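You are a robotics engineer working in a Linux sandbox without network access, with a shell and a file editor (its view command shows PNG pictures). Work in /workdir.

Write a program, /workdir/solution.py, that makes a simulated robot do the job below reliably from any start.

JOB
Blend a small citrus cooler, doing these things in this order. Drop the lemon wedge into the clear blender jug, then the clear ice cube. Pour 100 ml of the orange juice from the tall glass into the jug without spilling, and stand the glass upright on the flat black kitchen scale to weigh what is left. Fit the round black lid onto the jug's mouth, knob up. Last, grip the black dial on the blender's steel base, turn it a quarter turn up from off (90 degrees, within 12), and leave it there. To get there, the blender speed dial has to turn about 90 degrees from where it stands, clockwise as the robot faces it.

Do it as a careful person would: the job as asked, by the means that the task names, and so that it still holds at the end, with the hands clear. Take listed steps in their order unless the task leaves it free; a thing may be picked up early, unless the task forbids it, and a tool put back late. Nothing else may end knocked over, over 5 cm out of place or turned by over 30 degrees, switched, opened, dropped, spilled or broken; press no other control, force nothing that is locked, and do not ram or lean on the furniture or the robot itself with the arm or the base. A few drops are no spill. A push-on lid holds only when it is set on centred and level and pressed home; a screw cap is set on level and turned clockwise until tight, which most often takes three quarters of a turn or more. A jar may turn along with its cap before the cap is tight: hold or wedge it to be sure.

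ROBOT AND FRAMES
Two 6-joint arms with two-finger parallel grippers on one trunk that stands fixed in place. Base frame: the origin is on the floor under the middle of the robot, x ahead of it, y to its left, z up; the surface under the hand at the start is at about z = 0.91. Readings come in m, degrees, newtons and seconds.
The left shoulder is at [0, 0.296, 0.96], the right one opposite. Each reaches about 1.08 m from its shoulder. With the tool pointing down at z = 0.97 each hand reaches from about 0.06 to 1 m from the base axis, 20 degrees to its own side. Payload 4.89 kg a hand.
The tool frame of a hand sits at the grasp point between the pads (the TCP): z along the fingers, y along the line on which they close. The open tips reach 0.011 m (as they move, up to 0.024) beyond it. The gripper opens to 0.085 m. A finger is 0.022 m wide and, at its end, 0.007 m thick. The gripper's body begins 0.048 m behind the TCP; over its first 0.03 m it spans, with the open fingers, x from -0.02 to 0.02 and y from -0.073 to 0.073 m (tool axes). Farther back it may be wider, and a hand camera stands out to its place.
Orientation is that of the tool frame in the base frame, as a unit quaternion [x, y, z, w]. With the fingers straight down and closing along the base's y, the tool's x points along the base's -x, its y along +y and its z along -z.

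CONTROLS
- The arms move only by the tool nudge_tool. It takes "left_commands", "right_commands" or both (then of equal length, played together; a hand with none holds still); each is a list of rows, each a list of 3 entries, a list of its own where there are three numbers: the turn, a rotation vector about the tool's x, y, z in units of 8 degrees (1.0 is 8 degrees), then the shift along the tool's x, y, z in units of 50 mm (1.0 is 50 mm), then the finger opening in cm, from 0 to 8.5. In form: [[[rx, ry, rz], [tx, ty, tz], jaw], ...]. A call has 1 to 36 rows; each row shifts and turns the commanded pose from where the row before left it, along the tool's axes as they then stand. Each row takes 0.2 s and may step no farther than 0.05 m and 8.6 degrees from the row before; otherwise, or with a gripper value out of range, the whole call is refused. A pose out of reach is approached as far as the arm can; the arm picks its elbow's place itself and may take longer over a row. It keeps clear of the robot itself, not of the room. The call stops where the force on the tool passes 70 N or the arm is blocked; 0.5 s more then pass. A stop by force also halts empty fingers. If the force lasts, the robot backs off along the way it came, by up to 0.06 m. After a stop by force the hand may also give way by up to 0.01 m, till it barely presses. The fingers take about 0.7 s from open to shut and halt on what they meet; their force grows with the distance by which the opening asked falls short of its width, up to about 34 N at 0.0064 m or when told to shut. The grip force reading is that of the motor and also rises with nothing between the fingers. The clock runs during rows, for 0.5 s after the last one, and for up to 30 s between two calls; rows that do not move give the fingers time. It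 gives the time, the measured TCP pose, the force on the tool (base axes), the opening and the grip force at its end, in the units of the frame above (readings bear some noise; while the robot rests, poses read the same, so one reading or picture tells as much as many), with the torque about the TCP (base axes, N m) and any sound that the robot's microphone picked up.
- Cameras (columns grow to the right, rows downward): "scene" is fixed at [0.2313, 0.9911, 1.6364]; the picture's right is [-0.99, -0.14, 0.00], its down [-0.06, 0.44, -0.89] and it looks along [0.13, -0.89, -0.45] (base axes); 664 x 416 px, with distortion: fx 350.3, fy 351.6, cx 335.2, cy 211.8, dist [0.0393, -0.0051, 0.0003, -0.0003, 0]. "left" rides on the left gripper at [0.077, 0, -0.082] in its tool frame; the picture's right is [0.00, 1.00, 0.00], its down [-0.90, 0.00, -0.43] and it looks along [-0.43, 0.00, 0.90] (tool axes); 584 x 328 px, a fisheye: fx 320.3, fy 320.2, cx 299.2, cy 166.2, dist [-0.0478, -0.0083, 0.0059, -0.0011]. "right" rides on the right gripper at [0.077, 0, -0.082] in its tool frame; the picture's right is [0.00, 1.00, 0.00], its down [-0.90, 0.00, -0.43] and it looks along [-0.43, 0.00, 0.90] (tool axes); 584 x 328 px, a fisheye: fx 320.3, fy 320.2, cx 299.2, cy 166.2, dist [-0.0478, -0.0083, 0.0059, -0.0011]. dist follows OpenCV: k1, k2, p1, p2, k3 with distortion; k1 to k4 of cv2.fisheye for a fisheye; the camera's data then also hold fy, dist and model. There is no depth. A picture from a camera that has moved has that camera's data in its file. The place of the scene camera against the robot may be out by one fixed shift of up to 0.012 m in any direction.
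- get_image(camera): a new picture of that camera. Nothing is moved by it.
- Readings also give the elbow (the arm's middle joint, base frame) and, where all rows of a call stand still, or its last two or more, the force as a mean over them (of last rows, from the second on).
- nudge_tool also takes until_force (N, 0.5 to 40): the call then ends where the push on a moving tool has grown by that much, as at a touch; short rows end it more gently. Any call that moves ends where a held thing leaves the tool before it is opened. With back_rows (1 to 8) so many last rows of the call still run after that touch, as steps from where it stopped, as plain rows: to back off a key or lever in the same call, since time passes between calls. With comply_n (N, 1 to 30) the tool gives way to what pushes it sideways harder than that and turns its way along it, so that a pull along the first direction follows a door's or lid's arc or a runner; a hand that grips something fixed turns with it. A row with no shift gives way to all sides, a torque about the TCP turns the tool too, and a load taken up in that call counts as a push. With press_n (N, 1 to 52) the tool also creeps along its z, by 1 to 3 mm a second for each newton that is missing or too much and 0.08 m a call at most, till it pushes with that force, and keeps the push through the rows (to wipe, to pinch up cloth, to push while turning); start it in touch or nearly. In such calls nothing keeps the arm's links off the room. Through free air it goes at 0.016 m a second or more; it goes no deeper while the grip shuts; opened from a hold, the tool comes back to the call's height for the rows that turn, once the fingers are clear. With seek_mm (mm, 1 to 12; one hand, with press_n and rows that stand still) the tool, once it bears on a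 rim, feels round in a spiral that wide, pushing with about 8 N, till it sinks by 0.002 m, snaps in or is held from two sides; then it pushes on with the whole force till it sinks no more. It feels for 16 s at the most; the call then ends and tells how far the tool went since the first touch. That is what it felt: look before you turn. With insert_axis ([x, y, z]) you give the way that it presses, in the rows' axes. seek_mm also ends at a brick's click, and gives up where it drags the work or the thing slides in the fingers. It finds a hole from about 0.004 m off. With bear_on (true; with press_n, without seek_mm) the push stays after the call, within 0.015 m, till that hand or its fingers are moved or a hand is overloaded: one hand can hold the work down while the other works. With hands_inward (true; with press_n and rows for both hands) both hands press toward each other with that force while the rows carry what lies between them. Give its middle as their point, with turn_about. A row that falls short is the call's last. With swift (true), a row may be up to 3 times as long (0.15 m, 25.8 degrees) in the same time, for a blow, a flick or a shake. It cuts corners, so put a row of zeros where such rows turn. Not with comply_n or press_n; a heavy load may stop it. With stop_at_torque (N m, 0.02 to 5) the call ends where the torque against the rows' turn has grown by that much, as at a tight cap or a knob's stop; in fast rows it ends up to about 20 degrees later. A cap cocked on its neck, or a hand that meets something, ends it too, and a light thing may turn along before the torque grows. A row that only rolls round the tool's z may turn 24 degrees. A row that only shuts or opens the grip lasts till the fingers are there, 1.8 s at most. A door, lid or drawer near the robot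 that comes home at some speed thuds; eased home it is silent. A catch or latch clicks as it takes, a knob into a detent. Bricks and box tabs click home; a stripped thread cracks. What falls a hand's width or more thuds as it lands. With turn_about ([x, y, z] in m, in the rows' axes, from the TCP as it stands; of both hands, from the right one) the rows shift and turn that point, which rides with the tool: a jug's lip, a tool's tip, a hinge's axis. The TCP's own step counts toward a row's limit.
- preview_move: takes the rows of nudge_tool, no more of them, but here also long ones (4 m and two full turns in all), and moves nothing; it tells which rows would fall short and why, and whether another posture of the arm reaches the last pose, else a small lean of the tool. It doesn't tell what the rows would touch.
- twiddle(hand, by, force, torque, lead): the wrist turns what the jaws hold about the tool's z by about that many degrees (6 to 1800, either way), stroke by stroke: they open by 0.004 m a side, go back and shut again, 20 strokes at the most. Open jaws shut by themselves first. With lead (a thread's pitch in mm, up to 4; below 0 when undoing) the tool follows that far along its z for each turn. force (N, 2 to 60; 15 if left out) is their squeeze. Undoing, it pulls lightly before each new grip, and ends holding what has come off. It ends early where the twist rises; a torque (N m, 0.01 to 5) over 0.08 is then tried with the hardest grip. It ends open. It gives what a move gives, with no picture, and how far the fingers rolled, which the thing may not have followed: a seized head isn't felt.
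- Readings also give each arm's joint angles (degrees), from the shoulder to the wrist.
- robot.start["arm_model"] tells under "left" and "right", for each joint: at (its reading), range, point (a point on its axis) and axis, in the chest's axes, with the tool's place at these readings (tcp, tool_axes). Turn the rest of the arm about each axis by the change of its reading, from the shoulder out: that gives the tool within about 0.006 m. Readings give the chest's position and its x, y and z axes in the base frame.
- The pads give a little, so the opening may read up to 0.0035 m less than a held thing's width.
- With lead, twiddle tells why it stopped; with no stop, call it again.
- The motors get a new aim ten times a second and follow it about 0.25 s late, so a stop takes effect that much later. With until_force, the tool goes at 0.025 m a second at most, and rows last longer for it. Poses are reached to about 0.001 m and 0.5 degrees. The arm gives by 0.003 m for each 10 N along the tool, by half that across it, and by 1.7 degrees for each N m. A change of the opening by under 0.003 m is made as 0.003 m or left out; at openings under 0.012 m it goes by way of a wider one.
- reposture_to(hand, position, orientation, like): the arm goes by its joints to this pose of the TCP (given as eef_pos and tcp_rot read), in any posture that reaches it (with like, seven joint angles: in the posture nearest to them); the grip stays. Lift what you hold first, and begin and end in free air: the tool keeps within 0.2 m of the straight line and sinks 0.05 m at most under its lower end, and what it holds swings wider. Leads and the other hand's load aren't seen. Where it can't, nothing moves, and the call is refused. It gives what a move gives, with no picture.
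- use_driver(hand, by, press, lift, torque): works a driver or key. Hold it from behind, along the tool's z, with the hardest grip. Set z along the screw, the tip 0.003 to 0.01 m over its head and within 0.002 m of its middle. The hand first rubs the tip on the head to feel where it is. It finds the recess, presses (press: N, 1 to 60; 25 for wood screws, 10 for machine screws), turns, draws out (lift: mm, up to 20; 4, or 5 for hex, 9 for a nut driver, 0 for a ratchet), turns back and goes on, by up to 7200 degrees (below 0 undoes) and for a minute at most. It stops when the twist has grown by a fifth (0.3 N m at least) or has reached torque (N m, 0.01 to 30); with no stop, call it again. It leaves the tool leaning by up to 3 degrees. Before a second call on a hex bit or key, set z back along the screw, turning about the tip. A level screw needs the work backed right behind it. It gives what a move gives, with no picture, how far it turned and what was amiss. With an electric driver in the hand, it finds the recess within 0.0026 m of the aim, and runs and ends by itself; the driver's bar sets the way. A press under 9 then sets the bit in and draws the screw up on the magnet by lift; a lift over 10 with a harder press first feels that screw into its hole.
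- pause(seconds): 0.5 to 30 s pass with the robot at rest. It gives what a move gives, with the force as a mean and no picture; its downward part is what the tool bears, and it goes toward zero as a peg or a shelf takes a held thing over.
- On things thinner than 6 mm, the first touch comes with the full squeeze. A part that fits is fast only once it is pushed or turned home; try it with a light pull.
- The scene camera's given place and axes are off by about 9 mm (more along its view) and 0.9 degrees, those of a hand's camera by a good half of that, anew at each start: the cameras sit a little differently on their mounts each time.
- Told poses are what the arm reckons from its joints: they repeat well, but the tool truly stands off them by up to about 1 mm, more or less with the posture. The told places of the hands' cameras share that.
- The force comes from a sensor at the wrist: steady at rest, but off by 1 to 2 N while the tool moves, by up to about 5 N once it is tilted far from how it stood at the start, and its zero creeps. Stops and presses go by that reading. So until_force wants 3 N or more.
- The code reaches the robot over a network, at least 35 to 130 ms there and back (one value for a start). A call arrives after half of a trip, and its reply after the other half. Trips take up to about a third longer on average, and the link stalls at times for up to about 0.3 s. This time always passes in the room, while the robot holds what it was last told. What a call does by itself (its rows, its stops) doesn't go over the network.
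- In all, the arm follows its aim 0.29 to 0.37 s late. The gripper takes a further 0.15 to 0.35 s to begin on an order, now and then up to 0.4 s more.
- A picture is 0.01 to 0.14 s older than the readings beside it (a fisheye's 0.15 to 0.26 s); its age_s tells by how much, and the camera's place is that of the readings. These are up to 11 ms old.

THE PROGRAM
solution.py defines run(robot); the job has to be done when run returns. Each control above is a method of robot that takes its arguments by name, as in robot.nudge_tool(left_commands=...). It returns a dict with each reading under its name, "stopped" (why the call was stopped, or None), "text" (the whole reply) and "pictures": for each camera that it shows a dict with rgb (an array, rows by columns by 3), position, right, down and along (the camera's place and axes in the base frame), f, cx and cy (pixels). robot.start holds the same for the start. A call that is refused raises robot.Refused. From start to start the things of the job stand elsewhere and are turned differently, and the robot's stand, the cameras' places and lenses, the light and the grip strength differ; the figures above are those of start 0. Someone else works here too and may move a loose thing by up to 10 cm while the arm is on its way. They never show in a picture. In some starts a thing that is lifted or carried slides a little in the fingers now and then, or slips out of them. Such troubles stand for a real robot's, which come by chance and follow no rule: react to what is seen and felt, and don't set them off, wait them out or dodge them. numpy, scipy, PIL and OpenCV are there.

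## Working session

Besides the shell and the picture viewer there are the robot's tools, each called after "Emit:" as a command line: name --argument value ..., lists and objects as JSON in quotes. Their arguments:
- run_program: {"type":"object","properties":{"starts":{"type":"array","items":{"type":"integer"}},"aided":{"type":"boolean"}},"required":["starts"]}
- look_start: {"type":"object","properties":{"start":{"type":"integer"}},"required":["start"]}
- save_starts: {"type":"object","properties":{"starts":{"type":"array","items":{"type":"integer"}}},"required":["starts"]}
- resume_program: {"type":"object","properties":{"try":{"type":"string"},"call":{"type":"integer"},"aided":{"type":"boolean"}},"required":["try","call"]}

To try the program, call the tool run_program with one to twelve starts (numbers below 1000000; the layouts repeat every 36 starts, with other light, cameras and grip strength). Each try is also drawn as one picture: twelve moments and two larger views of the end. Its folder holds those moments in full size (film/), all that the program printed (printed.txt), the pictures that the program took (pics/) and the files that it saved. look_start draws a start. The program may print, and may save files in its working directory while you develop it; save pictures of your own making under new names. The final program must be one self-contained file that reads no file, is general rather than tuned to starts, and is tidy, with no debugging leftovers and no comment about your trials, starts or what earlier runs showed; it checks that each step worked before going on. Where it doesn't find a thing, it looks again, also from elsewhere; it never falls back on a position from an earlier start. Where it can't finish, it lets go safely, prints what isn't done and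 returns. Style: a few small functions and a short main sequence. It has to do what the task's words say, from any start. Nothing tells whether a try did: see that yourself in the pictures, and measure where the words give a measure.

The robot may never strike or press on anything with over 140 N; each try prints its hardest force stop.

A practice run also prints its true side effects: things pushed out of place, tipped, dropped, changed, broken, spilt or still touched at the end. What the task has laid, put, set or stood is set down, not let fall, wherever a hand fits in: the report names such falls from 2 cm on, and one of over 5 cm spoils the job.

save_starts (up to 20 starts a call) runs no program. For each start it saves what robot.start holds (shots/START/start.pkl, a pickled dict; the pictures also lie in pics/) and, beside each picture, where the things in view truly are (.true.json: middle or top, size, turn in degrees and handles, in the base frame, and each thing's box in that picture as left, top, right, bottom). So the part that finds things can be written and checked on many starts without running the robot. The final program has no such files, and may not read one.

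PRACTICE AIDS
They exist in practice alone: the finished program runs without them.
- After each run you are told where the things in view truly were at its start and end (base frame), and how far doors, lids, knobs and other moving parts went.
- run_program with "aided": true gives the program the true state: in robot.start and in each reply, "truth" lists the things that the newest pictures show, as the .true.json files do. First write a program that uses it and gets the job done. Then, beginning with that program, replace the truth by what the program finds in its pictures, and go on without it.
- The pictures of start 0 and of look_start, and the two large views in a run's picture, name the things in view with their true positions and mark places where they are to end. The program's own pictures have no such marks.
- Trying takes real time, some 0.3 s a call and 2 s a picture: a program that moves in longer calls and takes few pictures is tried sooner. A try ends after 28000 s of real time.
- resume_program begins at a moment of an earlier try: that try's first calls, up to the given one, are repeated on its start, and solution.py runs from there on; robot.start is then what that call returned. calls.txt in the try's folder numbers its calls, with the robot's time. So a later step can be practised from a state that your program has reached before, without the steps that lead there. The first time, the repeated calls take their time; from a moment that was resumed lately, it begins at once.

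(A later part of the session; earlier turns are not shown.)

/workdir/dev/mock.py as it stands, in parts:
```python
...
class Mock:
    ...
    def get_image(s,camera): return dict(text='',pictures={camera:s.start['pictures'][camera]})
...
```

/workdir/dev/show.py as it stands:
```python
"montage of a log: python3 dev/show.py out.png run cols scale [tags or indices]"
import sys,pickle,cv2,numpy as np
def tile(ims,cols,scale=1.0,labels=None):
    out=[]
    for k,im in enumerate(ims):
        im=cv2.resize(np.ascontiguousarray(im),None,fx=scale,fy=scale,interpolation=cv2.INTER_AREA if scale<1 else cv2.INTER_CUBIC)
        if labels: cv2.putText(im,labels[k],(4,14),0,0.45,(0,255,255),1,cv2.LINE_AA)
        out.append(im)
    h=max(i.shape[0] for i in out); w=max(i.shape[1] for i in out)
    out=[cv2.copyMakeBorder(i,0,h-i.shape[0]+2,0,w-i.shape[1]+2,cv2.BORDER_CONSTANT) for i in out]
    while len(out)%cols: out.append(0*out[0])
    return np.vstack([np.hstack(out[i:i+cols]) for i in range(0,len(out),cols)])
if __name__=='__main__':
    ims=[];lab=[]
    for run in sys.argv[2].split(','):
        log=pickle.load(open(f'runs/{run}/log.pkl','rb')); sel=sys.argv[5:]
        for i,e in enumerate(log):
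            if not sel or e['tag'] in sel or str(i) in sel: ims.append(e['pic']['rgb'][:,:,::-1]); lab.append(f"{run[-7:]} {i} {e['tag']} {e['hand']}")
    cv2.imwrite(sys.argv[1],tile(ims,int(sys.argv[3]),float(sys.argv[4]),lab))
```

```bash
cd /workdir; cat src/e_kitchen.py
```

```text
# ---------------------------------------------------------------- the kitchen

# For each thing: how it is fitted, the least score that counts as seen, and the room that it takes.
FINDERS = {"blender": (fit_blender, 0.36, 0.0), "scale": (fit_scale, 0.3, 0.06), "lid": (fit_lid, 0.66, 0.06),
           "glass": (fit_juice, 0.42, 0.015), "lemon": (fit_lemon, 0.35, 0.0), "ice": (fit_ice, 0.2, 0.005)}

# Blocks that stand for each thing, round its own place. The blender's include the appliances beside it.
SHAPES = {
    "blender": [block((0, 0), 0.087, 1.06), block((0, 0), 0.07, JUG_TOP + 0.002),
                block((-0.09, 0), 0.018, 1.013, bottom=0.975), block((-0.08, 0), 0.004, 1.03, (0, 0.033), 0.958),
                block((0, -0.08), 0.012, 1.25, (0, 0.03), 1.115),
                block((0.125, -0.025), 0.035, COUNTER + 0.007), block((0.19, -0.065), 0.045, COUNTER + 0.007),
                block((0.118, 0.418), 0.09, 1.13), block((0.118, 0.31), 0.025, 1.11), block((0.02, 0.36), 0.02, 0.96),
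                block((-0.15, 0.515), 0.045, 0.99, (0, 0.015))],
    "scale": [block((0, 0), 0, PAN_TOP + 0.002, (0.11, 0.085))],
    "lid": [block((0, 0), LID_RADIUS + 0.001, LID_TOP), block((0, 0), 0.026, LID_TOP + 0.015)],
    "glass": [block((0, 0), GLASS_RADIUS + 0.001, COUNTER + GLASS_HEIGHT)],
    "lemon": [block((0, 0), 0.036, COUNTER + 0.025)],
    "ice": [block((0, 0), 0.016, COUNTER + ICE_SIDE)],
    "weighed glass": [block((0, 0), GLASS_RADIUS + 0.003, PAN_TOP + GLASS_HEIGHT)],
    "fitted lid": [block((0, 0), LID_RADIUS + 0.002, JUG_TOP + 0.028)]}

# The counter's front edge, the wall behind it and the tall cabinet at its right end, from the blender's nook.
EDGE, WALL, CABINET = -0.247, 0.38, -0.503
ROBOT_POST = [block((-0.11, 0), 0.04, 1.5), block((-0.06, 0), 0.1, 1.62, bottom=1.48)]


class Kitchen:
    """The two arms, and where the things stand as far as their cameras have shown."""

    def __init__(self, robot):
        self.left, self.right = self.arms = Arm(robot, "left"), Arm(robot, "right")
        self.left.other, self.right.other = self.right, self.left
        self.views = [arm.view(robot.start) for arm in self.arms]
        self.empty_views = []  # those that did not show a thing where it was believed to be
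        self.places = {}
        self.loose = ["scale", "lid", "glass", "lemon", "ice"]  # what is still on the counter
        self.juice_to_keep = None

    @property
    def blender(self):
        return self.places["blender"]

    @property
    def pan(self):
        """The middle of the scale's pan."""
        return at(self.places["scale"], PAN_TOP) + PAN_BEHIND * toward(self.places["scale"][2])

    def things(self, *without):
        return [np.add(part, [*place[:2], 0, 0, 0, 0, 0])
                for name, place in self.places.items() if name not in without for part in SHAPES[name]]

    def blocks(self, *without):
        """All that the arms have to keep clear of, but for the named things."""
        if "blender" not in self.places:
            return ROBOT_POST + [block((1.45, 0), 0, JUG_TOP, (1, 2))]
        x, y = self.blender
        room = [block((x + WALL + 1, 0), 0, 3, (1, 2)), block((x + EDGE + 1, y + CABINET - 1), 0, 3, (1, 1))]
        counter = [] if "counter" in without else [block((x + EDGE + 1, 0), 0, COUNTER, (1, 2))]
        return ROBOT_POST + room + counter + self.things(*without)

    def sight(self, name, views, reach=None):
        """Tell whether the views show a thing, anywhere or within reach of its last place; if so, note where."""
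        fit, least, room = FINDERS[name]
        if name == "blender":
            places = grid((0.35, 0.9, 0.006), (-0.35, 0.4, 0.006))
        else:
            places = self.blender + grid((EDGE, 0.2, 0.006), (CABINET + 0.03, 0.5, 0.006))
            places = places[distance_to(self.things(name), places @ np.eye(2, 3) + COUNTER * UP) > room]
        if reach:
            places = places[apart(places.T, self.places[name]) < reach]
        if name in ("lemon", "ice"):
            corner = self.blender + [EDGE - (0.04 if name == "lemon" else 0), CABINET]
            for view in views:
                view.counter = counter_mask(view, corner, self.things(name))
        place, score = fit(views, places)
        if score > least:
            self.places[name] = place
        return score > least

    def go_home(self, arm):
        if arm.opening < OPEN and not arm.holding:
            opening_room = arm.clearance([arm.pose], self.blocks(), OPEN)[0]
            if opening_room < 0.01:
                arm.travel(arm.home, self.blocks())
            arm.release(OPEN)
        arm.travel(arm.home, self.blocks())

    def close_look(self, arm, target, heading, distance, *without):
        """A picture of the target from a free place with a clear line of sight, near this heading and distance."""
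        self.go_home(arm.other)
        options = grid((-110, 85, 15), (32, 85, 13), (distance, distance + 0.12, 0.06))
        poses = [viewpoint(target, *option) for option in options]
        eyes = np.array([pose.p + pose.R @ CAMERA for pose in poses])
        sight_lines = target + (eyes - target)[:, None] * np.linspace(0.12, 1, 12)[:, None]
        hidden = np.maximum(0.018 - distance_to(self.things(*without) + ROBOT_POST, sight_lines).min(1), 0)
        tried = sum(np.linalg.norm(eyes - view.eye, axis=1) < 0.08 for view in self.empty_views)
        cramped = arm.clearance(poses, self.blocks()) < 0.015
        cost = np.abs(options - [heading, 56, 0]) @ [0.007, 0.01, 3] + 100 * hidden + tried + 9 * cramped
        for choice in cost.argsort()[:5]:
            with suppress(NoWay):
                arm.travel(poses[choice], self.blocks())
                return arm.look()
        raise NoWay(f"the {arm.name} hand has no place to look from")

    def find(self, name):
        """Tell whether a thing shows anywhere on the counter; look from one more place after another until it does."""
        middle = self.places.get("blender", np.array([0.6, 0.0]))
        for ahead, turn in ((-0.12, 0), (-0.03, -40)):
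            for aside, heading in ((0.04, -15), (0.16, -40), (0.28, -10), (-0.06, 0), (-0.18, -15), (-0.3, 10)):
                if self.sight(name, self.views):
                    return True
                arm = self.left if aside > 0 or self.right.flipped else self.right
                target = at(middle + [ahead, aside], COUNTER)
                with suppress(NoWay):
                    self.views.append(self.close_look(arm, target, heading + turn * arm.side, 0.33))
        return self.sight(name, self.views)

    def need(self, name):
        if not self.find(name):
            raise Trouble(f"the {name} is not to be seen")

    def overlook(self):
        """Take both hands home and bring the places of the larger things up to date."""
        for arm in sorted(self.arms, key=lambda arm: -apart(arm.pose.p, arm.home.p)):
            self.go_home(arm)
        self.views, self.empty_views = self.empty_views + [arm.look() for arm in self.arms], []
        for name in ("scale", "lid", "glass"):
            if name in self.loose:
                self.sight(name, self.views, 0.13 if name in self.places else None)

    def inspect(self, arm, name):
        """Look at a thing from close by until a picture shows it where it is believed to be."""
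        for heading in (-20, -65, 25, -35):
            before = self.places[name]
            view = self.close_look(arm, at(before, COUNTER + 0.015), heading, 0.21, name)
            if not self.sight(name, [view], 0.13):
                self.empty_views.append(view)
            elif apart(before, self.places[name]) < 0.02:
                return
        raise Trouble(f"the {name} is not where it seemed to be")

    def has_moved(self, view, name, by):
        """Tell whether the view shows the thing somewhere else; if so, note where."""
        before = self.places[name]
        if self.sight(name, [view], 0.13) and apart(before, self.places[name]) > by:
            return True
        self.places[name] = before
        return False

    def take_off_counter(self, name):
        self.places.pop(name, None)
        self.loose.remove(name)

    def put_down(self, arm):
        """Set what the hand holds back down where it was taken, and draw the fingers away."""
        if arm.holding:
            place, blocks = arm.taken_at, self.blocks("lemon", "ice", "glass" if arm.flipped else "lid")
            arm.travel(raised(place, 0.05 + arm.slid), blocks, speed=0.1, spin=20)
            arm.feel(raised(place, -0.003), 4, speed=0.015)
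        if arm.opening == 0:
            arm.release(min(max(arm.gap + 0.025, 0.044), OPEN))
            arm.follow(line(arm.pose, backed(arm.pose, 0.07), speed=0.1), until_force=10)
```

```bash
cd /workdir; cat src/f_job.py
```

```text
# ---------------------------------------------------------------- the job

JUICE_TO_POUR = 100.0
GRIP_HEIGHT = 0.07  # of the fingers over the glass's foot
CLINGING = 29.5  # ml that are still behind the lip when a pour is ended


def survey(kitchen):
    """Find the things, and bring both arms into their working posture on the way."""
    if kitchen.sight("blender", kitchen.views):
        for name in ("scale", "lid", "glass"):
            kitchen.sight(name, kitchen.views)
    for arm in sorted(kitchen.arms, key=lambda arm: arm.flipped):
        if arm.flipped:
            fronts = [[Pose(np.array([0.32, y * arm.side, z]), arm.pose.R)] for z in (1.44, 1.32) for y in (0.12, 0.08)]
            arm.travel(roomiest(arm, fronts, kitchen.blocks())[0], kitchen.blocks())
            arm.change_posture(TO_HANGING_POSTURE)
        kitchen.go_home(arm)
    kitchen.views += [arm.look() for arm in kitchen.arms]
    for name in ["blender"] + kitchen.loose:
        kitchen.need(name)


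def plan_pinch(kitchen, arms, name):
    """The roomiest way to take the lemon or the ice across its width: room, arm, pose and opening."""
    place, blocks, plans = kitchen.places[name], kitchen.blocks(name, "counter"), []
    options = grid((0, 359, 180 if name == "lemon" else 90), (-24, 24, 12), (-24, 36, 12), (-20, 20, 10))
    for arm, opening in product(arms, (0.056, 0.044)):
        poses = []
        for side, askew, lean, cant in options:
            axes = hanging_hand(place[2] + side + askew, lean, cant)
            lowest = max(np.abs(axes[2]) @ [0.011, gap / 2 + 0.007, tip_reach(gap)] for gap in (0.025, opening))
            poses.append(Pose(at(place[:2] - 0.012 * axes[:2, 2], COUNTER + 0.002 + lowest), axes))
        approach = [backed(pose, distance) for pose in poses for distance in (0, 0.03, 0.06, 0.09)]
        room = arm.clearance(approach, blocks, opening).reshape(len(poses), -1).min(1)
        twist = np.abs((place[2] + options[:, 0] + options[:, 1] - arm.heading_to(place) + 180) % 360 - 180)
        awkward = options[:, 1:]**2 @ [1.5e-5, 4e-6, 6e-5] + 2e-5 * twist + 0.01 * apart(place, arm.shoulder)
        merit = np.minimum(room, 0.018) + 2 * np.minimum(room - 0.007, 0) - awkward + 0.25 * opening
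        plans.append((merit.max(), room[merit.argmax()], arm, poses[merit.argmax()], opening))
    return max(plans, key=lambda plan: plan[0])[1:]


def pick_up(kitchen, name):
    """Take the lemon or the ice from the counter; gives the arm that holds it."""
    arm = plan_pinch(kitchen, kitchen.arms, name)[1]
    kitchen.inspect(arm, name)
    room, _, pinch, opening = plan_pinch(kitchen, [arm], name)
    if room < -0.003:
        raise Trouble(f"there is no room for the fingers round the {name}")
    arm.jaws(opening)
    arm.travel(backed(pinch, 0.09), kitchen.blocks())
    view = arm.look()
    if name == "lemon" and kitchen.has_moved(view, name, 0.01):
        raise Trouble(f"the {name} has been moved")
    for other in ("glass", "lid"):
        if kitchen.has_moved(view, other, 0.03) and arm.clearance([pinch], kitchen.blocks(name, "counter"))[0] < -0.003:
            raise Trouble(f"the {other} has been moved into the way")
    arm.go(backed(pinch, 0.04), speed=0.1)
    if arm.feel(pinch, 5) and arm.distance(pinch) > 0.006:
        raise Trouble(f"the fingers met something beside the {name}")
    arm.grip(name, (0.01, 0.04), np.array([[0, 0, 0.012, 0.036]]))
    arm.go(backed(pinch, 0.09), speed=0.1)
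    if not arm.holding:
        raise Trouble(f"the {name} slipped out of the fingers")
    return arm


def drop_in_jug(kitchen, name):
    arm, jug = pick_up(kitchen, name), kitchen.blender
    blocks = kitchen.blocks(name)
    poses = [Pose(at(jug, JUG_TOP + 0.035), hanging_hand(arm.heading_to(jug), lean)) for lean in (15, 30, 45)]
    over = poses[(arm.clearance([raised(pose, 0.06) for pose in poses], blocks) > 0).argmax()]
    try:
        arm.travel(raised(over, 0.05), blocks)
        arm.go(over, speed=0.1)
    except Trouble:
        if arm.holding or apart(arm.pose.p, jug) > JUG_RADIUS:
            raise
    held = arm.holding
    arm.release(0.05)
    arm.go(raised(over, 0.05))
    del kitchen.places[name]
    kitchen.overlook()
    if kitchen.sight(name, kitchen.views) if held else kitchen.find(name):
        raise Trouble(f"the {name} missed the jug")
    kitchen.take_off_counter(name)


def juice_in_glass(depth):
    """The ml of juice that stand this deep in the upright glass."""
    return 1e6 * np.pi * depth * (bore(0)**2 + bore(0) * bore(depth) + bore(depth)**2) / 3


def tilt_for(millilitres):
    """The tilt at which so much juice just reaches the glass's lip."""
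    tilts, below_rim = np.arange(5, 90, 0.5), np.linspace(0, GLASS_DEPTH, 200)
    radius = bore(GLASS_DEPTH - below_rim)
    dry = np.clip((bore(GLASS_DEPTH) - below_rim / np.tan(np.radians(tilts))[:, None]) / radius, -1, 1)
    held = 1e6 * GLASS_DEPTH * np.mean(radius**2 * (np.arccos(dry) - dry * np.sqrt(1 - dry**2)), axis=1)
    return np.interp(-millilitres, -held, tilts)


def roomiest(arm, ways, blocks, gap=None):
    """Of several ways, each a list of poses, the first that has ample room, else the one with the most."""
    room = np.array([arm.clearance(way, blocks, gap).min() for way in ways])
    if room.max() < 0:
        raise NoWay(f"there is no room for the {arm.name} hand")
    return ways[(np.minimum(room, 0.025) - np.linspace(0, 0.004, len(ways))).argmax()]


def level_approaches(place, headings):
    return [[backed(Pose(place, level_hand(heading)), distance) for distance in (0.09, 0.06, 0.03, 0)]
            for heading in headings]


def take_glass(kitchen):
    arm = kitchen.right
    if not arm.flipped:
        kitchen.overlook()
        arm.change_posture(TO_LEVEL_POSTURE)
    for _ in range(4):
        before = kitchen.places["glass"]
        ways = level_approaches(at(before, COUNTER + GRIP_HEIGHT), sorted(range(-35, 65, 5), key=abs))
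        ways = [[raised(backed(way[0], farther), 0.05)] + way for farther in (0.03, -0.01) for way in ways]
        way = roomiest(arm, ways, kitchen.blocks("glass", "counter"))
        for stand, shift in zip(way, (0.015, 0.006)):
            arm.travel(stand, kitchen.blocks())
            if not kitchen.sight("glass", [arm.look()], 0.13):
                raise Trouble("the glass is not where it seemed to be")
            if apart(before, kitchen.places["glass"]) > shift:
                break
        else:
            grasp = Pose(at(kitchen.places["glass"], COUNTER + GRIP_HEIGHT), way[0].R)
            arm.go(backed(grasp, 0.06), speed=0.1)
            if arm.feel(grasp, 4):
                raise Trouble("the fingers met something beside the glass")
            arm.grip("glass", (0.055, 0.068))
            return arm.go(raised(grasp, 0.06), speed=0.1, ease=True)
    raise Trouble("the glass does not stay in its place")


def check_glass(arm, depth, most_slide=0.022):
    """Look at the upright glass in the hand. Juice that shows lower than this depth means that the glass has slid."""
    arm.wait(1.5)
    seeming, score = fit_depth(arm.look(), arm.pose.p - GRIP_HEIGHT * UP)
    if not arm.holding:
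        raise Trouble("the glass slipped out of the fingers")
    seeming = seeming if score > 0.3 else 0.0
    arm.slid = max(depth - seeming, arm.slid)
    arm.load = np.array([[x - arm.slid, 0, 0, 0.037] for x in np.linspace(-GRIP_HEIGHT, 0.06, 8)])
    if arm.slid > most_slide:
        raise Trouble("the glass has slid down in the fingers")
    return seeming


def pouring_pose(jug, heading, slid, tilt):
    """The hand's pose that holds the glass at this tilt, its lip over the middle of the jug."""
    axes, upright = level_hand(heading, roll=tilt), np.cos(np.radians(tilt))
    lip = at(jug, JUG_TOP + 0.028 + 0.145 * upright + 0.055 * upright**4)
    return Pose(lip - axes @ [GLASS_HEIGHT - GRIP_HEIGHT - slid, GLASS_RADIUS, 0], axes)


def tilt_and_return(arm, pose_at, first, last):
    """Tilt briskly to where the juice nears the lip, slowly on to the last tilt, wait, and come back."""
    back = last - np.cumsum([3, 6, 7, 7, 6])
    for tilts in (np.r_[np.linspace(0, first, 19)[1:], [first] * 3],
                  np.r_[np.linspace(first, last, 19)[1:], [last] * 10, back],
                  np.linspace(back[-1], 0, 15)[1:]):
        arm.move([pose_at(tilt) for tilt in tilts])


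def pour(kitchen):
    """Tilt the glass to where the right amount is left in it; measure, and top up if too little has gone."""
    arm, jug = kitchen.right, kitchen.blender
    blocks, depth = kitchen.blocks("glass"), kitchen.places["glass"][2]
    if kitchen.juice_to_keep is None:
        kitchen.juice_to_keep = juice_in_glass(depth) - JUICE_TO_POUR
    depths = np.linspace(0, GLASS_DEPTH, 50)
    depth_to_keep = np.interp(kitchen.juice_to_keep, juice_in_glass(depths), depths)
    last = tilt_for(kitchen.juice_to_keep - CLINGING)
    check_glass(arm, depth)
    for top_ups in range(4):
        if juice_in_glass(depth) < kitchen.juice_to_keep + 12:
            return
        if top_ups > 2:
            raise Trouble("too little juice has gone into the jug")
        ways = [[pouring_pose(jug, heading, arm.slid, tilt) for tilt in range(0, 81, 10)]
                for heading in (45, 55, 35, 25, 15)]
        arm.travel(roomiest(arm, ways, blocks)[0], blocks, speed=0.12, spin=25)
        before = check_glass(arm, depth)
        pose_at = partial(pouring_pose, jug, heading_of(arm.pose.R[:, 2]), arm.slid)
        tilt_and_return(arm, pose_at, tilt_for(juice_in_glass(depth)) - 6, last)
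        depth -= before - check_glass(arm, depth_to_keep, most_slide=np.inf)
        last += np.clip(0.9 * (tilt_for(kitchen.juice_to_keep) - tilt_for(juice_in_glass(depth))), 0, 5)


def stand_on_scale(kitchen):
    arm, blocks = kitchen.right, kitchen.blocks("glass")
    above = GRIP_HEIGHT + arm.slid + 0.06
    stands = [[Pose(kitchen.pan - distance * toward(heading) + above * UP, level_hand(heading + 40))]
              for distance in (0.28, 0.24) for heading in (-40, -30, -50)]
    with suppress(NoWay):
        arm.travel(roomiest(arm, stands, blocks)[0], blocks, speed=0.12, spin=25)
        kitchen.has_moved(arm.look(), "scale", 0.015)
    pan = kitchen.pan + GRIP_HEIGHT * UP
    ways = level_approaches(pan, (-25, -15, -35, -5, -45, 5, 15))
    way = roomiest(arm, ways, kitchen.blocks("glass", "scale", "counter"), OPEN)
    arm.travel(raised(way[-1], arm.slid + 0.05), kitchen.blocks("glass"), speed=0.12, spin=25)
    if not arm.feel(raised(way[-1], -0.012), 4, speed=0.012) or not arm.holding:
        raise Trouble("the glass did not come to stand on the scale")
    arm.release(OPEN)
    kitchen.take_off_counter("glass")
    kitchen.loose.remove("scale")
    kitchen.places["weighed glass"] = pan
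    arm.go(backed(arm.pose, 0.09), speed=0.08)
    with suppress(Trouble):
        arm.travel(raised(backed(arm.pose, 0.07), 0.03), kitchen.blocks())
    row, score = fit_juice([arm.look()], pan[:2] + grid((-0.016, 0.016, 0.004), (-0.016, 0.016, 0.004)), PAN_TOP)
    if score < 0.25 or apart(row, pan) > 0.02:
        print("The glass was set on the scale, but the camera does not confirm it.")
    print(f"{kitchen.juice_to_keep + JUICE_TO_POUR - juice_in_glass(row[2]):.0f} ml of juice are in the jug.")


def pour_and_weigh(kitchen):
    take_glass(kitchen)
    pour(kitchen)
    stand_on_scale(kitchen)


def take_lid(kitchen):
    arm = kitchen.left
    kitchen.inspect(arm, "lid")
    headings = arm.heading_to(kitchen.blender) + np.array([0, 15, -15, 30, -30, 45, -45, -60])
    ways = [[backed(Pose(at(kitchen.places["lid"], LID_TOP + 0.0215), hanging_hand(heading, 15)), distance)
             for distance in (0.12, 0.08, 0.05, 0)] for heading in headings]
    way = roomiest(arm, ways, kitchen.blocks("lid", "counter"), 0.075)
    arm.jaws(0.075)
    arm.travel(way[2], kitchen.blocks())
    if kitchen.has_moved(arm.look(), "lid", 0.004):
        raise Trouble("the lid has been moved")
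    if arm.feel(way[3], 5) and arm.distance(way[3]) > 0.005:
        raise Trouble("the fingers met something beside the lid's knob")
    rim = at(kitchen.places["lid"], COUNTER + 0.018) + 0.055 * toward(np.arange(0, 360, 30))
    arm.grip("lid's knob", (0.045, 0.057), np.c_[(rim - arm.pose.p) @ arm.pose.R, np.full(len(rim), 0.022)])
    arm.go(raised(arm.pose, 0.08), speed=0.1)


def lid_in_hand(arm, underside):
    """Where the middle of the lid's underside is in the tool's axes, from about there and a picture."""
    expected = arm.pose.p + arm.pose.R @ underside
    place, score = fit_lid([arm.look()], expected[:2] + grid((-0.012, 0.012, 0.006), (-0.012, 0.012, 0.006)), expected[2])
    if not arm.holding:
        raise Trouble("the lid slipped out of the fingers")
    return arm.pose.R.T @ (at(place, expected[2]) - arm.pose.p) if score > 0.5 else underside


def fit_lid_on_jug(kitchen):
    arm = kitchen.left
    kitchen.overlook()
    kitchen.sight("blender", [kitchen.close_look(arm, at(kitchen.blender - [DIAL_OUT, 0], DIAL_HEIGHT), -10, 0.22, "blender")], 0.012)
    take_lid(kitchen)
    underside = lid_in_hand(arm, arm.taken_at.R.T @ (at(kitchen.places["lid"], COUNTER) - arm.taken_at.p))
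    axes = Rotation.from_euler("z", arm.heading_to(kitchen.blender) - heading_of(arm.pose.R[:, 2]),
                               degrees=True).as_matrix() @ arm.taken_at.R
    seat = Pose(at(kitchen.blender, JUG_TOP - LID_PLUG) - axes @ underside, axes)
    arm.travel(raised(seat, 0.045), kitchen.blocks("lid"), speed=0.15)
    if not arm.feel(raised(seat, -0.01), 8, speed=0.015) or not arm.holding:
        raise Trouble("the lid did not meet the jug")
    down = (axes.T @ -UP).tolist()
    if arm.pose.p[2] > seat.p[2] + 0.006:
        arm.follow([arm.pose] * 3, press_n=15, seek_mm=6, insert_axis=down)
    arm.follow([arm.pose] * 8, press_n=25, insert_axis=down)
    if arm.pose.p[2] > seat.p[2] + 0.003:
        arm.go(raised(seat, 0.045), speed=0.05)
        raise Trouble("the lid does not go home")
    arm.release(0.075)
    kitchen.take_off_counter("lid")
    kitchen.places["fitted lid"] = kitchen.blender
    arm.go(backed(arm.pose, 0.06), speed=0.1)


def turn_dial(kitchen):
    """Turn the dial until its stripe points a quarter turn clockwise from off."""
    arm = kitchen.right
    kitchen.go_home(kitchen.left)
    axes = level_hand(0, DIAL_SLOPE)
    turned = 0.0
    for _ in range(4):
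        arm.travel(backed(Pose(at(kitchen.blender - [DIAL_OUT, 0], DIAL_HEIGHT), axes), 0.1), kitchen.blocks())
        view = arm.look()
        kitchen.sight("blender", [view], 0.012)
        pointer, score = fit_pointer(view, kitchen.blender)
        turned = pointer if score > 0.4 else turned
        if abs(turned - 90) < 6:
            return
        plate = backed(Pose(at(kitchen.blender - [DIAL_OUT, 0], DIAL_HEIGHT), axes), 0.017)
        arm.jaws(0.046)
        arm.go(backed(plate, 0.03), speed=0.1)
        if not arm.feel(backed(plate, -0.008), 4, speed=0.015) or arm.distance(plate) > 0.009:
            raise Trouble("the fingers did not find the dial's plate")
        arm.go(backed(arm.pose, 0.005), speed=0.03)
        arm.grip("dial", (0.028, 0.038))
        arm.taken_at = None
        roll = 90 - (turned if abs(turned) > 6 else 0)
        arm.follow(line(arm.pose, Pose(arm.pose.p, level_hand(0, DIAL_SLOPE, roll)), spin=25))
        turned = 90.0
        arm.release(0.05)
        arm.go(Pose(backed(arm.pose, 0.01).p, axes))
        arm.go(backed(plate, 0.08), speed=0.1)
        arm.jaws(OPEN)
    raise Trouble("the dial does not stay at a quarter turn")


def persist(kitchen, step, thing, refused):
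    """Do a step; after trouble put down what is held, look round anew and try again."""
    for attempt in range(5):
        try:
            if attempt:
                kitchen.overlook()
                if thing in kitchen.loose:
                    kitchen.need(thing)
                elif thing:
                    return True
            step(kitchen)
            return True
        except (Trouble, refused) as trouble:
            print(f"Trouble: {trouble}.")
            for arm in kitchen.arms:
                with suppress(Trouble, refused):
                    kitchen.put_down(arm)
    return False


def run(robot):
    kitchen = Kitchen(robot)
    steps = [("find the things", survey, None),
             ("drop the lemon wedge into the jug", partial(drop_in_jug, name="lemon"), "lemon"),
             ("drop the ice cube into the jug", partial(drop_in_jug, name="ice"), "ice"),
             ("pour the juice and stand the glass on the scale", pour_and_weigh, "glass"),
             ("fit the lid", fit_lid_on_jug, "lid"),
             ("turn the dial", turn_dial, None)]
    while steps and persist(kitchen, *steps[0][1:], robot.Refused):
        steps.pop(0)
    for arm in kitchen.arms:
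        with suppress(Trouble, robot.Refused):
            kitchen.go_home(arm)
    print("Not done: " + "; ".join(what for what, *_ in steps) + "." if steps else "The job is done.")
```

```bash
cd /workdir; cat dev/v1.py; cat dev/h1.py; ls runs | tail -40; cat dev/r5.py; cat dev/mounts.py
```

```text
from data import *
ims=[];lab=[]
for run in sys.argv[1].split(','):
    log=pickle.load(open(f'/workdir/runs/{run}/log.pkl','rb'))
    for i,e in enumerate(log):
        if e['tag'] in sys.argv[4:] or str(i) in sys.argv[4:]: ims.append(e['pic']['rgb'][:,:,::-1]); lab.append(f"{run[9:]} {i} {e['tag']}")
cv2.imwrite('v.png',tile(ims,int(sys.argv[2]),float(sys.argv[3]),lab))


import pickle, time, traceback
class Dev:
    def __init__(s, robot):
        s.r=robot; s.start=robot.start; s.Refused=robot.Refused; s.T={}; s.log=[]; s.last=robot.start; s.n=0; s.out=open('dev.txt','w'); s.note(robot.start)
    def say(s,*a): print('%d %.0f'%(s.n,s.last['t']),*a,file=s.out,flush=True)
    def note(s,rep):
        if 'left_eef_pos' in rep: s.last=rep
        for t in rep.get('truth') or []: s.T[t['name']]=t
        for cam,pic in (rep.get('pictures') or {}).items():
            if cam=='scene': continue
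            tag='/'.join(f.name for f in traceback.extract_stack() if f.name in STEPS)
            s.log.append(dict(tag=tag,hand=cam,pic=dict(pic,rgb=np.asarray(pic['rgb'],np.uint8)),p=s.last[cam+'_eef_pos'],q=s.last[cam+'_tcp_rot'],gap=s.last[cam+'_finger_gap'],t=s.last['t'],truth=dict(s.T)))
            s.say('pic',len(s.log)-1,cam,tag)
        return rep
    def __getattr__(s,n):
        def call(**k):
            s.n+=1; rep=s.note(getattr(s.r,n)(**k))
            extra=[l for l in rep['text'].split('\n') if l and not l.startswith(('left_','right_','chest','t:','left joints','right joints','taken'))]
            opts={a:b for a,b in k.items() if a in('until_force','press_n','seek_mm')}
            if n=='preview_move':
                if 'short' in rep['text']: s.say(' PREVIEW',rep['text'])
                return rep
            h='left' if 'left_commands' in k else 'right'
            if extra or opts or (n=='nudge_tool' and len(k[h+'_commands'])==1): s.say(' >',h,opts,rep.get(h+'_eef_pos'),rep.get(h+'_finger_gap'),rep.get(h+'_wrist_force'),[e[:130] if "by as much" in e else e for e in extra])
            return rep
        return call
    def save(s):
        with open('log.pkl','wb') as f: pickle.dump(s.log,f)
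STEPS='survey find inspect has_moved overlook drop_in_jug take_glass check_glass pick_up stand_on_scale fit_lid_on_jug lid_in_hand turn_dial'.split()
np.set_printoptions(precision=4,suppress=True,linewidth=200)
def trace(dev):
    import builtins
    g=globals(); names=dict(lemon='lemon wedge',ice='ice cube',juice='tall glass',lid='blender lid')
    def wrap(n):
        f=g[n]
        def w(*a,**k):
            r=f(*a,**k); e=''
            if n[4:] in names and names[n[4:]] in dev.T and r[0] is not None: e='err %s'%((r[0][:2]-dev.T[names[n[4:]]]['centre'][:2])*1000).round(1)
            if n=='plan_pinch': dev.say('  ',n,round(r[0],4),r[1].name,r[2].p,r[2].R[:,2].round(2),r[2].R[:,0].round(2),r[3])
            else: dev.say('  ',n,len(a[0]) if isinstance(a[0],list) else '',*((r[0],round(r[1],2)) if isinstance(r,tuple) else (r,)),e)
            return r
        g[n]=w
    for n in 'fit_blender fit_scale fit_lid fit_juice fit_lemon fit_ice fit_pointer plan_pinch fit_depth juice_in_glass'.split(): wrap(n)
    for k,v in FINDERS.items(): FINDERS[k]=(g[v[0].__name__],*v[1:])
    g['print']=lambda *a,**k:(builtins.print(*a,**k) if k else (builtins.print(*a),dev.say('PRINT',*a)))
job=run
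def run(robot):
    dev=Dev(robot); trace(dev)
    try: job(dev)
    finally: dev.say('end'); dev.save()
011_start24
011_start373
011_start5
011_start9
012_start1
012_start16
012_start19
012_start27
012_start31
012_start373
013_start19
013_start27
013_start31
013_start373
014_start373
015_start31
016_start31
017_start396
017_start397
017_start398
017_start400
017_start403
017_start404
017_start407
017_start409
018_start403
019_start399
019_start402
019_start403
019_start406
019_start407
019_start408
019_start409
019_start429
020_start402
021_start403
022_start402
023_start429
024_start408
025_start399


import pickle
def run(robot):
    robot.start['pictures']={c:robot.get_image(camera=c)['pictures'][c] for c in ('left','right')}
    k=Kitchen(robot); a=k.right; a.opening=0; a.taken_at=a.pose; log=[]
    heading=heading_of(a.pose.R[:,2]); p0=a.pose
    jug=(p0.p+p0.R@[0.08,GLASS_RADIUS,0])[:2]
    key=min(MOUNTS,key=lambda m:np.linalg.norm(np.subtract(m[0],p0.p))+abs(m[1]-robot.start['t'])); a.mounts=[np.array(key[2])]*5; print(key[3])
    def measure():
        a.wait(1.5); d=fit_depth(a.look(),a.pose.p-GRIP_HEIGHT*UP); print('depth %.4f %.2f'%d,'ml %.1f'%juice_in_glass(d[0]),a.gap); return d[0]
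    d=measure(); last0=tilt_for(juice_in_glass(d)-100-CLINGING); print('last',last0)
    pose_at=partial(pouring_pose,jug,heading,0); extras=(-0.7,-0.7,-0.7)
    if key[3]=='019_start399':
        pose_at=lambda t:raised(pouring_pose(jug+[-0.16,-0.03],0,0,t),-0.2); extras=(0,)
        k.places=dict(blender=jug); a.travel(pose_at(0),k.blocks(),speed=0.1,spin=20)
    for extra in extras:
        tilt_and_return(a,pose_at,tilt_for(juice_in_glass(d))-6,last0+extra); d=measure()
    k.places=dict(blender=jug,scale=np.r_[jug+[-0.022,-0.32],0]); check_glass(a,0,1)
    k.juice_to_keep=101.5; stand_on_scale(k)

MOUNTS=[([0.5777, 0.0412, 1.4127], 132.4, [-0.010777756648805748, 0.0038008050482680874, 0.009686341760589396, -0.0009909788714142658, 0.003911688217266423, -0.000114885538400985], '019_start402'), ([0.5296, 0.0939, 1.4138], 135.5, [0.00016260936575190793, -0.0018565635041037551, 0.006760653644803024, 0.004136950110566239, 0.0015415883868053653, -0.0005500816337411983], '019_start429'), ([0.626, 0.0413, 1.4139], 128.5, [0.0014803590901127394, 0.0007615677452248764, 0.003450651376041462, -0.003514874911739963, -0.0035756929592571747, -0.007319748760550428], '019_start399'), ([0.5272, 0.0938, 1.4134], 123.0, [-0.008129883995711573, -0.0031777659607785747, 0.004323816568284429, -0.006219772799126255, 0.0051465665123943145, -0.007442878269450139], '019_start408')]
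```

```bash
cd /workdir/dev; cat data.py; python3 v1.py 019_start399,019_start402,019_start408,025_start399 3 0.8 check_glass; grep -n -A40 "pic" ../runs/025_start399/calls.txt | head -5; tail -32 ../runs/025_start399/calls.txt | cut -c1-220
```

```text
import sys,glob,pickle,os,types,numpy as np
sys.path[:0]=['/workdir/dev']
from show import tile
src=''.join(open(f).read() for f in sorted(glob.glob('/workdir/src/*.py')))
exec(compile(src,'src','exec'))
np.set_printoptions(precision=4,suppress=True,linewidth=200)
RUNS=sorted(f.split('/')[-2] for f in glob.glob('/workdir/runs/00[89]*/log.pkl'))
def pose_of(e): return Pose(np.array(e['p']),Rotation.from_quat(e['q']).as_matrix())
def load(run,fresh=False):
    log=pickle.load(open(f'/workdir/runs/{run}/log.pkl','rb')); cache=f'/workdir/dev/cache_{run}.pkl'
    if fresh or not os.path.exists(cache):
        pickle.dump({e['hand']:camera_mount(View(e['pic'],pose_of(e),e['gap'],np.zeros(6))) for e in log[:2]},open(cache,'wb'))
    M=pickle.load(open(cache,'rb')); out=[]
    for i,e in enumerate(log):
        v=View(e['pic'],pose_of(e),e['gap'],M[e['hand']]); v.tag,v.hand,v.T,v.i,v.run,v.raw,v.gap,v.mount,v.pic=e['tag'],e['hand'],e['truth'],i,run,e['pic']['rgb'],e['gap'],M[e['hand']],e['pic']
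        v.B=np.r_[np.array(log[-1]['truth']['blender speed dial']['pivot'][:2])+[0.081,0],0]; out.append(v)
    return out
def draw(v,outlines,scale=1,img=None,color=(0,255,0)):
    im=cv2.resize((v.raw[:,:,::-1] if img is None else img).astype(np.uint8),None,fx=scale,fy=scale,interpolation=cv2.INTER_CUBIC)
    for o in outlines:
        s,n=v.edges(o)
        for a,b in zip(s.reshape(-1,2),n.reshape(-1,2)): cv2.line(im,tuple(np.int32(((a+.5)*scale-.5)*16)),tuple(np.int32(((a+.5+b*2)*scale-.5)*16)),color,1,cv2.LINE_AA,4)
    return im
def things(T,B,skip=()):
    B=B[:2]
    b=[block(B,0.087,1.06),block(B,0.07,1.268),block(B+[-0.095,0],0.018,1.013,bottom=0.975),
       block(B+[0,-0.08],0.012,1.25,(0,0.03),1.115),block(B+[0.118,0.418],0.09,1.13),block(B+[0.118,0.31],0.025,1.11),block(B+[0.02,0.36],0.02,0.96),
       block(B+[-0.15,0.515],0.045,0.99,(0,0.015)),block(B+[-0.022,-0.32],0,0.93,(0.11,0.085))]
    b.append(block(T['tall glass']['centre'],0.033,1.06))
    b+=[block(T['blender lid']['centre'],0.074,0.935),block(T['blender lid']['centre'],0.026,0.95)]
    if 'lemon' not in skip and T['lemon wedge']['centre'][2]<1: b.append(block(T['lemon wedge']['centre'],0.036,0.93))
    return b
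def lemon_truth(t):
    c=np.array(t['corners']); i,j=np.unravel_index(np.linalg.norm(c[:,None]-c,axis=-1).argmax(),(len(c),len(c)))
    return np.r_[t['centre'][:2],heading_of(c[i]-c[j])]
def shot(n):
    import json
    st=pickle.load(open(f'/workdir/shots/{n}/start.pkl','rb')); T={}; V=[]
    for c in ['scene','left','right']:
        for t in json.load(open(f'/workdir/shots/{n}/pics/000_{c}.true.json'))['things']: T.setdefault(t['name'],t)
    for h in('left','right'):
        v=View(st['pictures'][h],Pose(np.array(st[h+'_eef_pos']),Rotation.from_quat(st[h+'_tcp_rot']).as_matrix()),st[h+'_finger_gap'],np.zeros(6))
        v.mount=camera_mount(v); v.remount(v.mount); v.raw=st['pictures'][h]['rgb']; V.append(v)
    return V,T,np.array(T['blender speed dial']['pivot'][:2])+[0.081,0]
SHOTS=sorted(map(int,os.listdir('/workdir/shots')))
126 132.6 s preview_move
127 136.1 s nudge_tool
128 136.1 s preview_move
129 141.0 s nudge_tool
130 141.0 s preview_move
131 148.3 s nudge_tool
132 148.4 s preview_move
133 151.8 s nudge_tool
134 153.9 s pause
135 154.9 s pause
136 155.0 s get_image
137 157.0 s pause
138 158.1 s pause
139 158.1 s get_image
140 158.2 s preview_move
141 158.2 s preview_move
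142 160.9 s nudge_tool
143 162.0 s pause
144 162.0 s get_image
145 162.2 s preview_move
146 162.3 s preview_move
147 165.7 s nudge_tool
148 165.8 s preview_move
149 171.4 s nudge_tool
150 172.7 s nudge_tool
151 172.8 s preview_move
152 174.7 s nudge_tool
153 174.7 s preview_move
154 174.7 s preview_move
155 175.8 s nudge_tool
156 176.9 s pause
157 176.9 s get_imageTraceback (most recent call last):
  File "/workdir/dev/v1.py", line 4, in <module>
    log=pickle.load(open(f'/workdir/runs/{run}/log.pkl','rb'))
                    ~~~~^^^^^^^^^^^^^^^^^^^^^^^^^^^^^^^^^^^^^
FileNotFoundError: [Errno 2] No such file or directory: '/workdir/runs/025_start399/log.pkl'
```

View /workdir/dev/v.png

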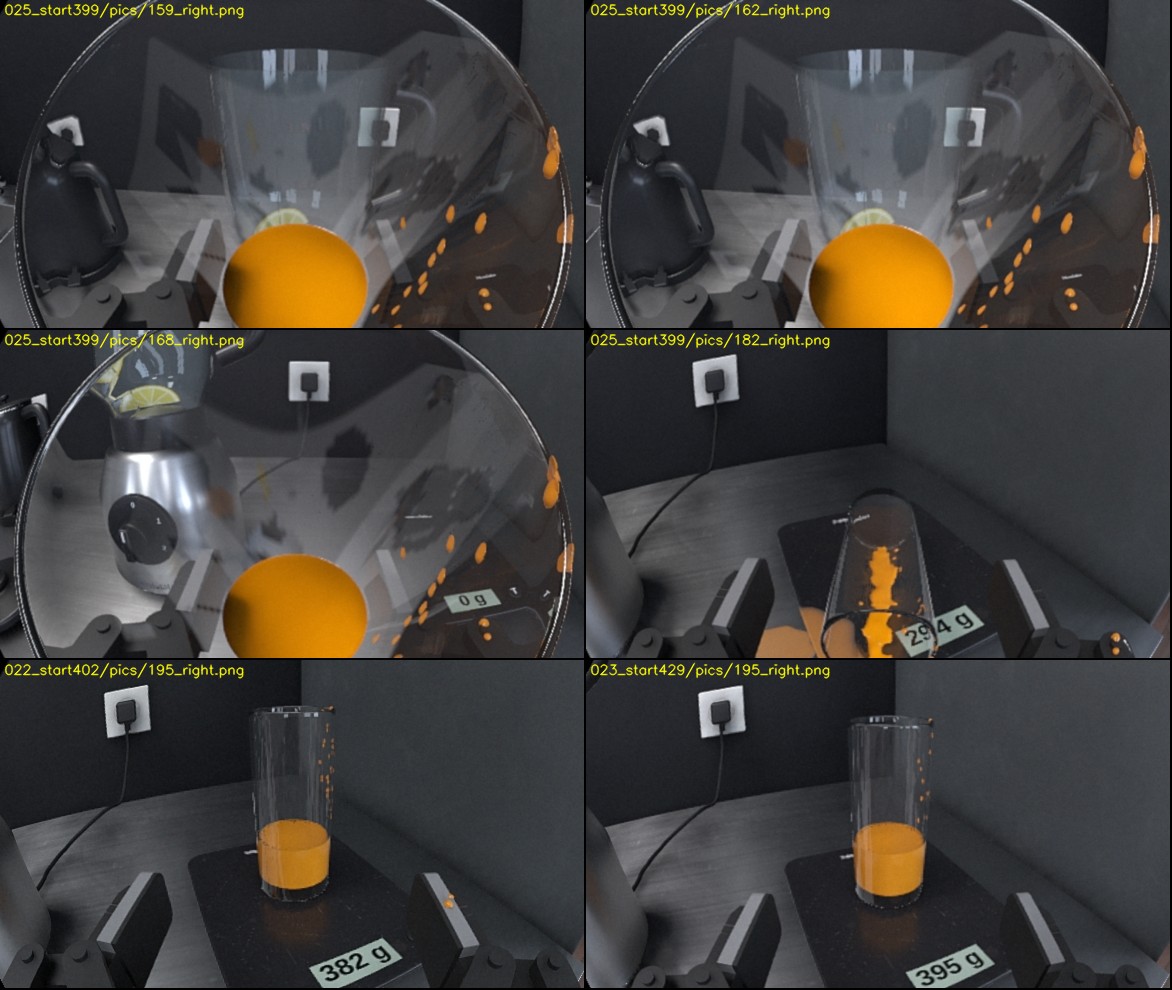

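```bash
cd /workdir/dev; python3 v1.py 019_start399,019_start402,019_start408,019_start406 3 0.8 check_glass; grep -h -B1 -A2 fit_depth ../runs/01[79]*/dev.txt | grep fit_depth | awk '{print $4,$5}' | paste - - - 
```

```text
0.08080000000000004 0.64	0.045400000000000024 0.51	0.08060000000000003 0.59
0.04500000000000002 0.57	0.07920000000000003 0.63	0.036600000000000014 0.59
0.08120000000000004 0.55	0.04520000000000002 0.51	0.03820000000000002 0.57
0.09680000000000004 0.11	0.08080000000000004 0.58	0.046400000000000025 0.46
0.054600000000000024 0.65	0.017000000000000008 0.58	0.08000000000000004 0.77
0.08020000000000004 0.62	0.04480000000000002 0.55	0.08020000000000004 0.7
0.08040000000000004 0.59	0.04120000000000002 0.61	0.08040000000000004 0.74
0.08060000000000003 0.6	0.04680000000000002 0.53	0.08060000000000003 0.71
0.08060000000000003 0.58	0.04480000000000002 0.53	0.08040000000000004 0.72
0.08060000000000003 0.62	0.04400000000000002 0.59	0.08000000000000004 0.69
0.08000000000000004 0.58	0.04380000000000002 0.58	0.08080000000000004 0.7
0.08000000000000004 0.59	0.04460000000000002 0.59	0.08100000000000004 0.74
0.08140000000000004 0.57	0.04380000000000002 0.54	
```

View /workdir/dev/v.png

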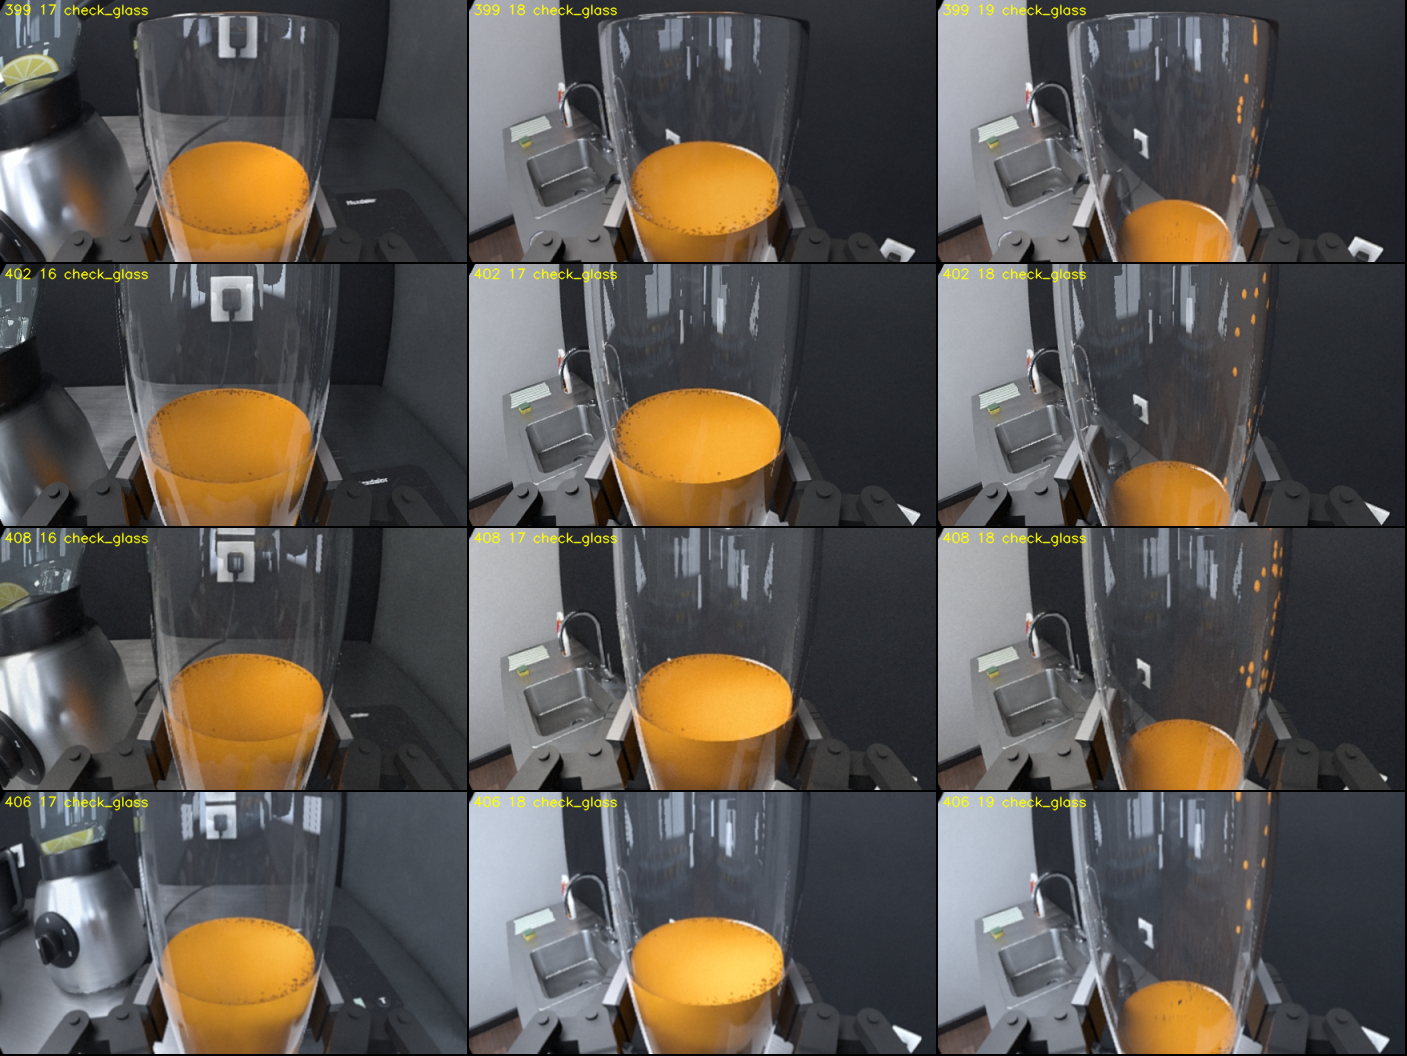

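```bash
cd /workdir; sed -n 115,128p runs/025_start399/calls.txt; cat > solution.py <<'E'
def run(robot):
    r = robot.get_image(camera="right")
    print(robot.start["text"])
E
```

```text
115 120.0 s preview_move
116 125.4 s nudge_tool
117 127.5 s pause
118 128.5 s pause
119 128.6 s get_image
120 128.6 s get_image
121 128.7 s get_image
122 131.4 s pause
123 132.4 s pause
124 132.5 s get_image
125 132.6 s preview_move
126 132.6 s preview_move
127 136.1 s nudge_tool
128 136.1 s preview_move
```

Emit:
resume_program --try "025_start399" --call 127

```text
start 399: the program ran to its end; ended at 136 s after 1 calls; force stops 0; side effects: highball tipped; highball is still touched; picture: runs/026_start399/film.png
truly, at the start (base frame, m): lemon wedge middle [0.503, -0.026, 0.918]; blender jug middle [0.65, -0.005, 1.163], turned -90.0 degrees; ice cube middle [0.504, 0.072, 0.922], turned -116.0 degrees; tall glass middle [0.59, -0.15, 0.985], turned -90.0 degrees; kitchen scale pan top [0.646, -0.3, 0.928], turned -90.0 degrees; blender lid middle [0.509, 0.247, 0.929], turned -138.0 degrees; blender speed dial middle [0.557, 0.02, 0.995], turned to 0.0 degrees (shut 0.0, open 120.0)
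truly, at the end (base frame, m): lemon wedge middle [0.672, 0.042, 1.095]; blender jug middle [0.65, -0.005, 1.163], turned -90.0 degrees; ice cube middle [0.629, 0.047, 1.099], turned -144.0 degrees; tall glass middle [0.482, 0.02, 1.224], turned -100.0 degrees; kitchen scale pan top [0.646, -0.3, 0.928], turned -90.0 degrees; blender lid middle [0.509, 0.247, 0.929], turned -138.0 degrees; blender speed dial middle [0.557, 0.02, 0.995], turned to 0.0 degrees (shut 0.0, open 120.0); blender middle [0.65, 0.02, 0.985], turned -90.0 degrees
truly, parts that move: blender speed dial turns from 0 (shut) to 120 (open) degrees: 0 at the start, 0 to 0 on the way, 0 at the end
t: 136.1
left_eef_pos: [0.3211, 0.3601, 1.3394]
left_tcp_rot: [0.218, 0.97, -0.024, 0.103]
left_wrist_force: [-0.2, 0.3, -0.2]
left_ft_torque: [-0.06, -0.03, -0.01]
left_finger_gap: 0.0851
left_grasp_force: 0.0
left_joint angles: [-27.9, -32.9, 0.0, 83.9, 58.3, 80.3, -52.5]
left_elbow: [-0.1411, 0.3059, 1.3169]
right_eef_pos: [0.4889, 0.0205, 1.2138]
right_tcp_rot: [0.706, 0.0, 0.708, -0.003]
right_wrist_force: [-0.5, -1.9, -4.0]
right_ft_torque: [-0.07, 0.05, 0.24]
right_finger_gap: 0.0599
right_grasp_force: 19.4
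right_joint angles: [50.6, 9.6, 0.0, 90.1, 10.0, -140.3, 0.0]
right_elbow: [0.1001, -0.361, 1.379]
right joints allow a turn about the tool's z of: [170.0, -170.0]
chest position: [-0.0001, -0.0, 0.96]
chest axes: [[1.0, 0.0, -0.0001], [0.0, 1.0, 0.0], [0.0001, 0.0, 1.0]]
```

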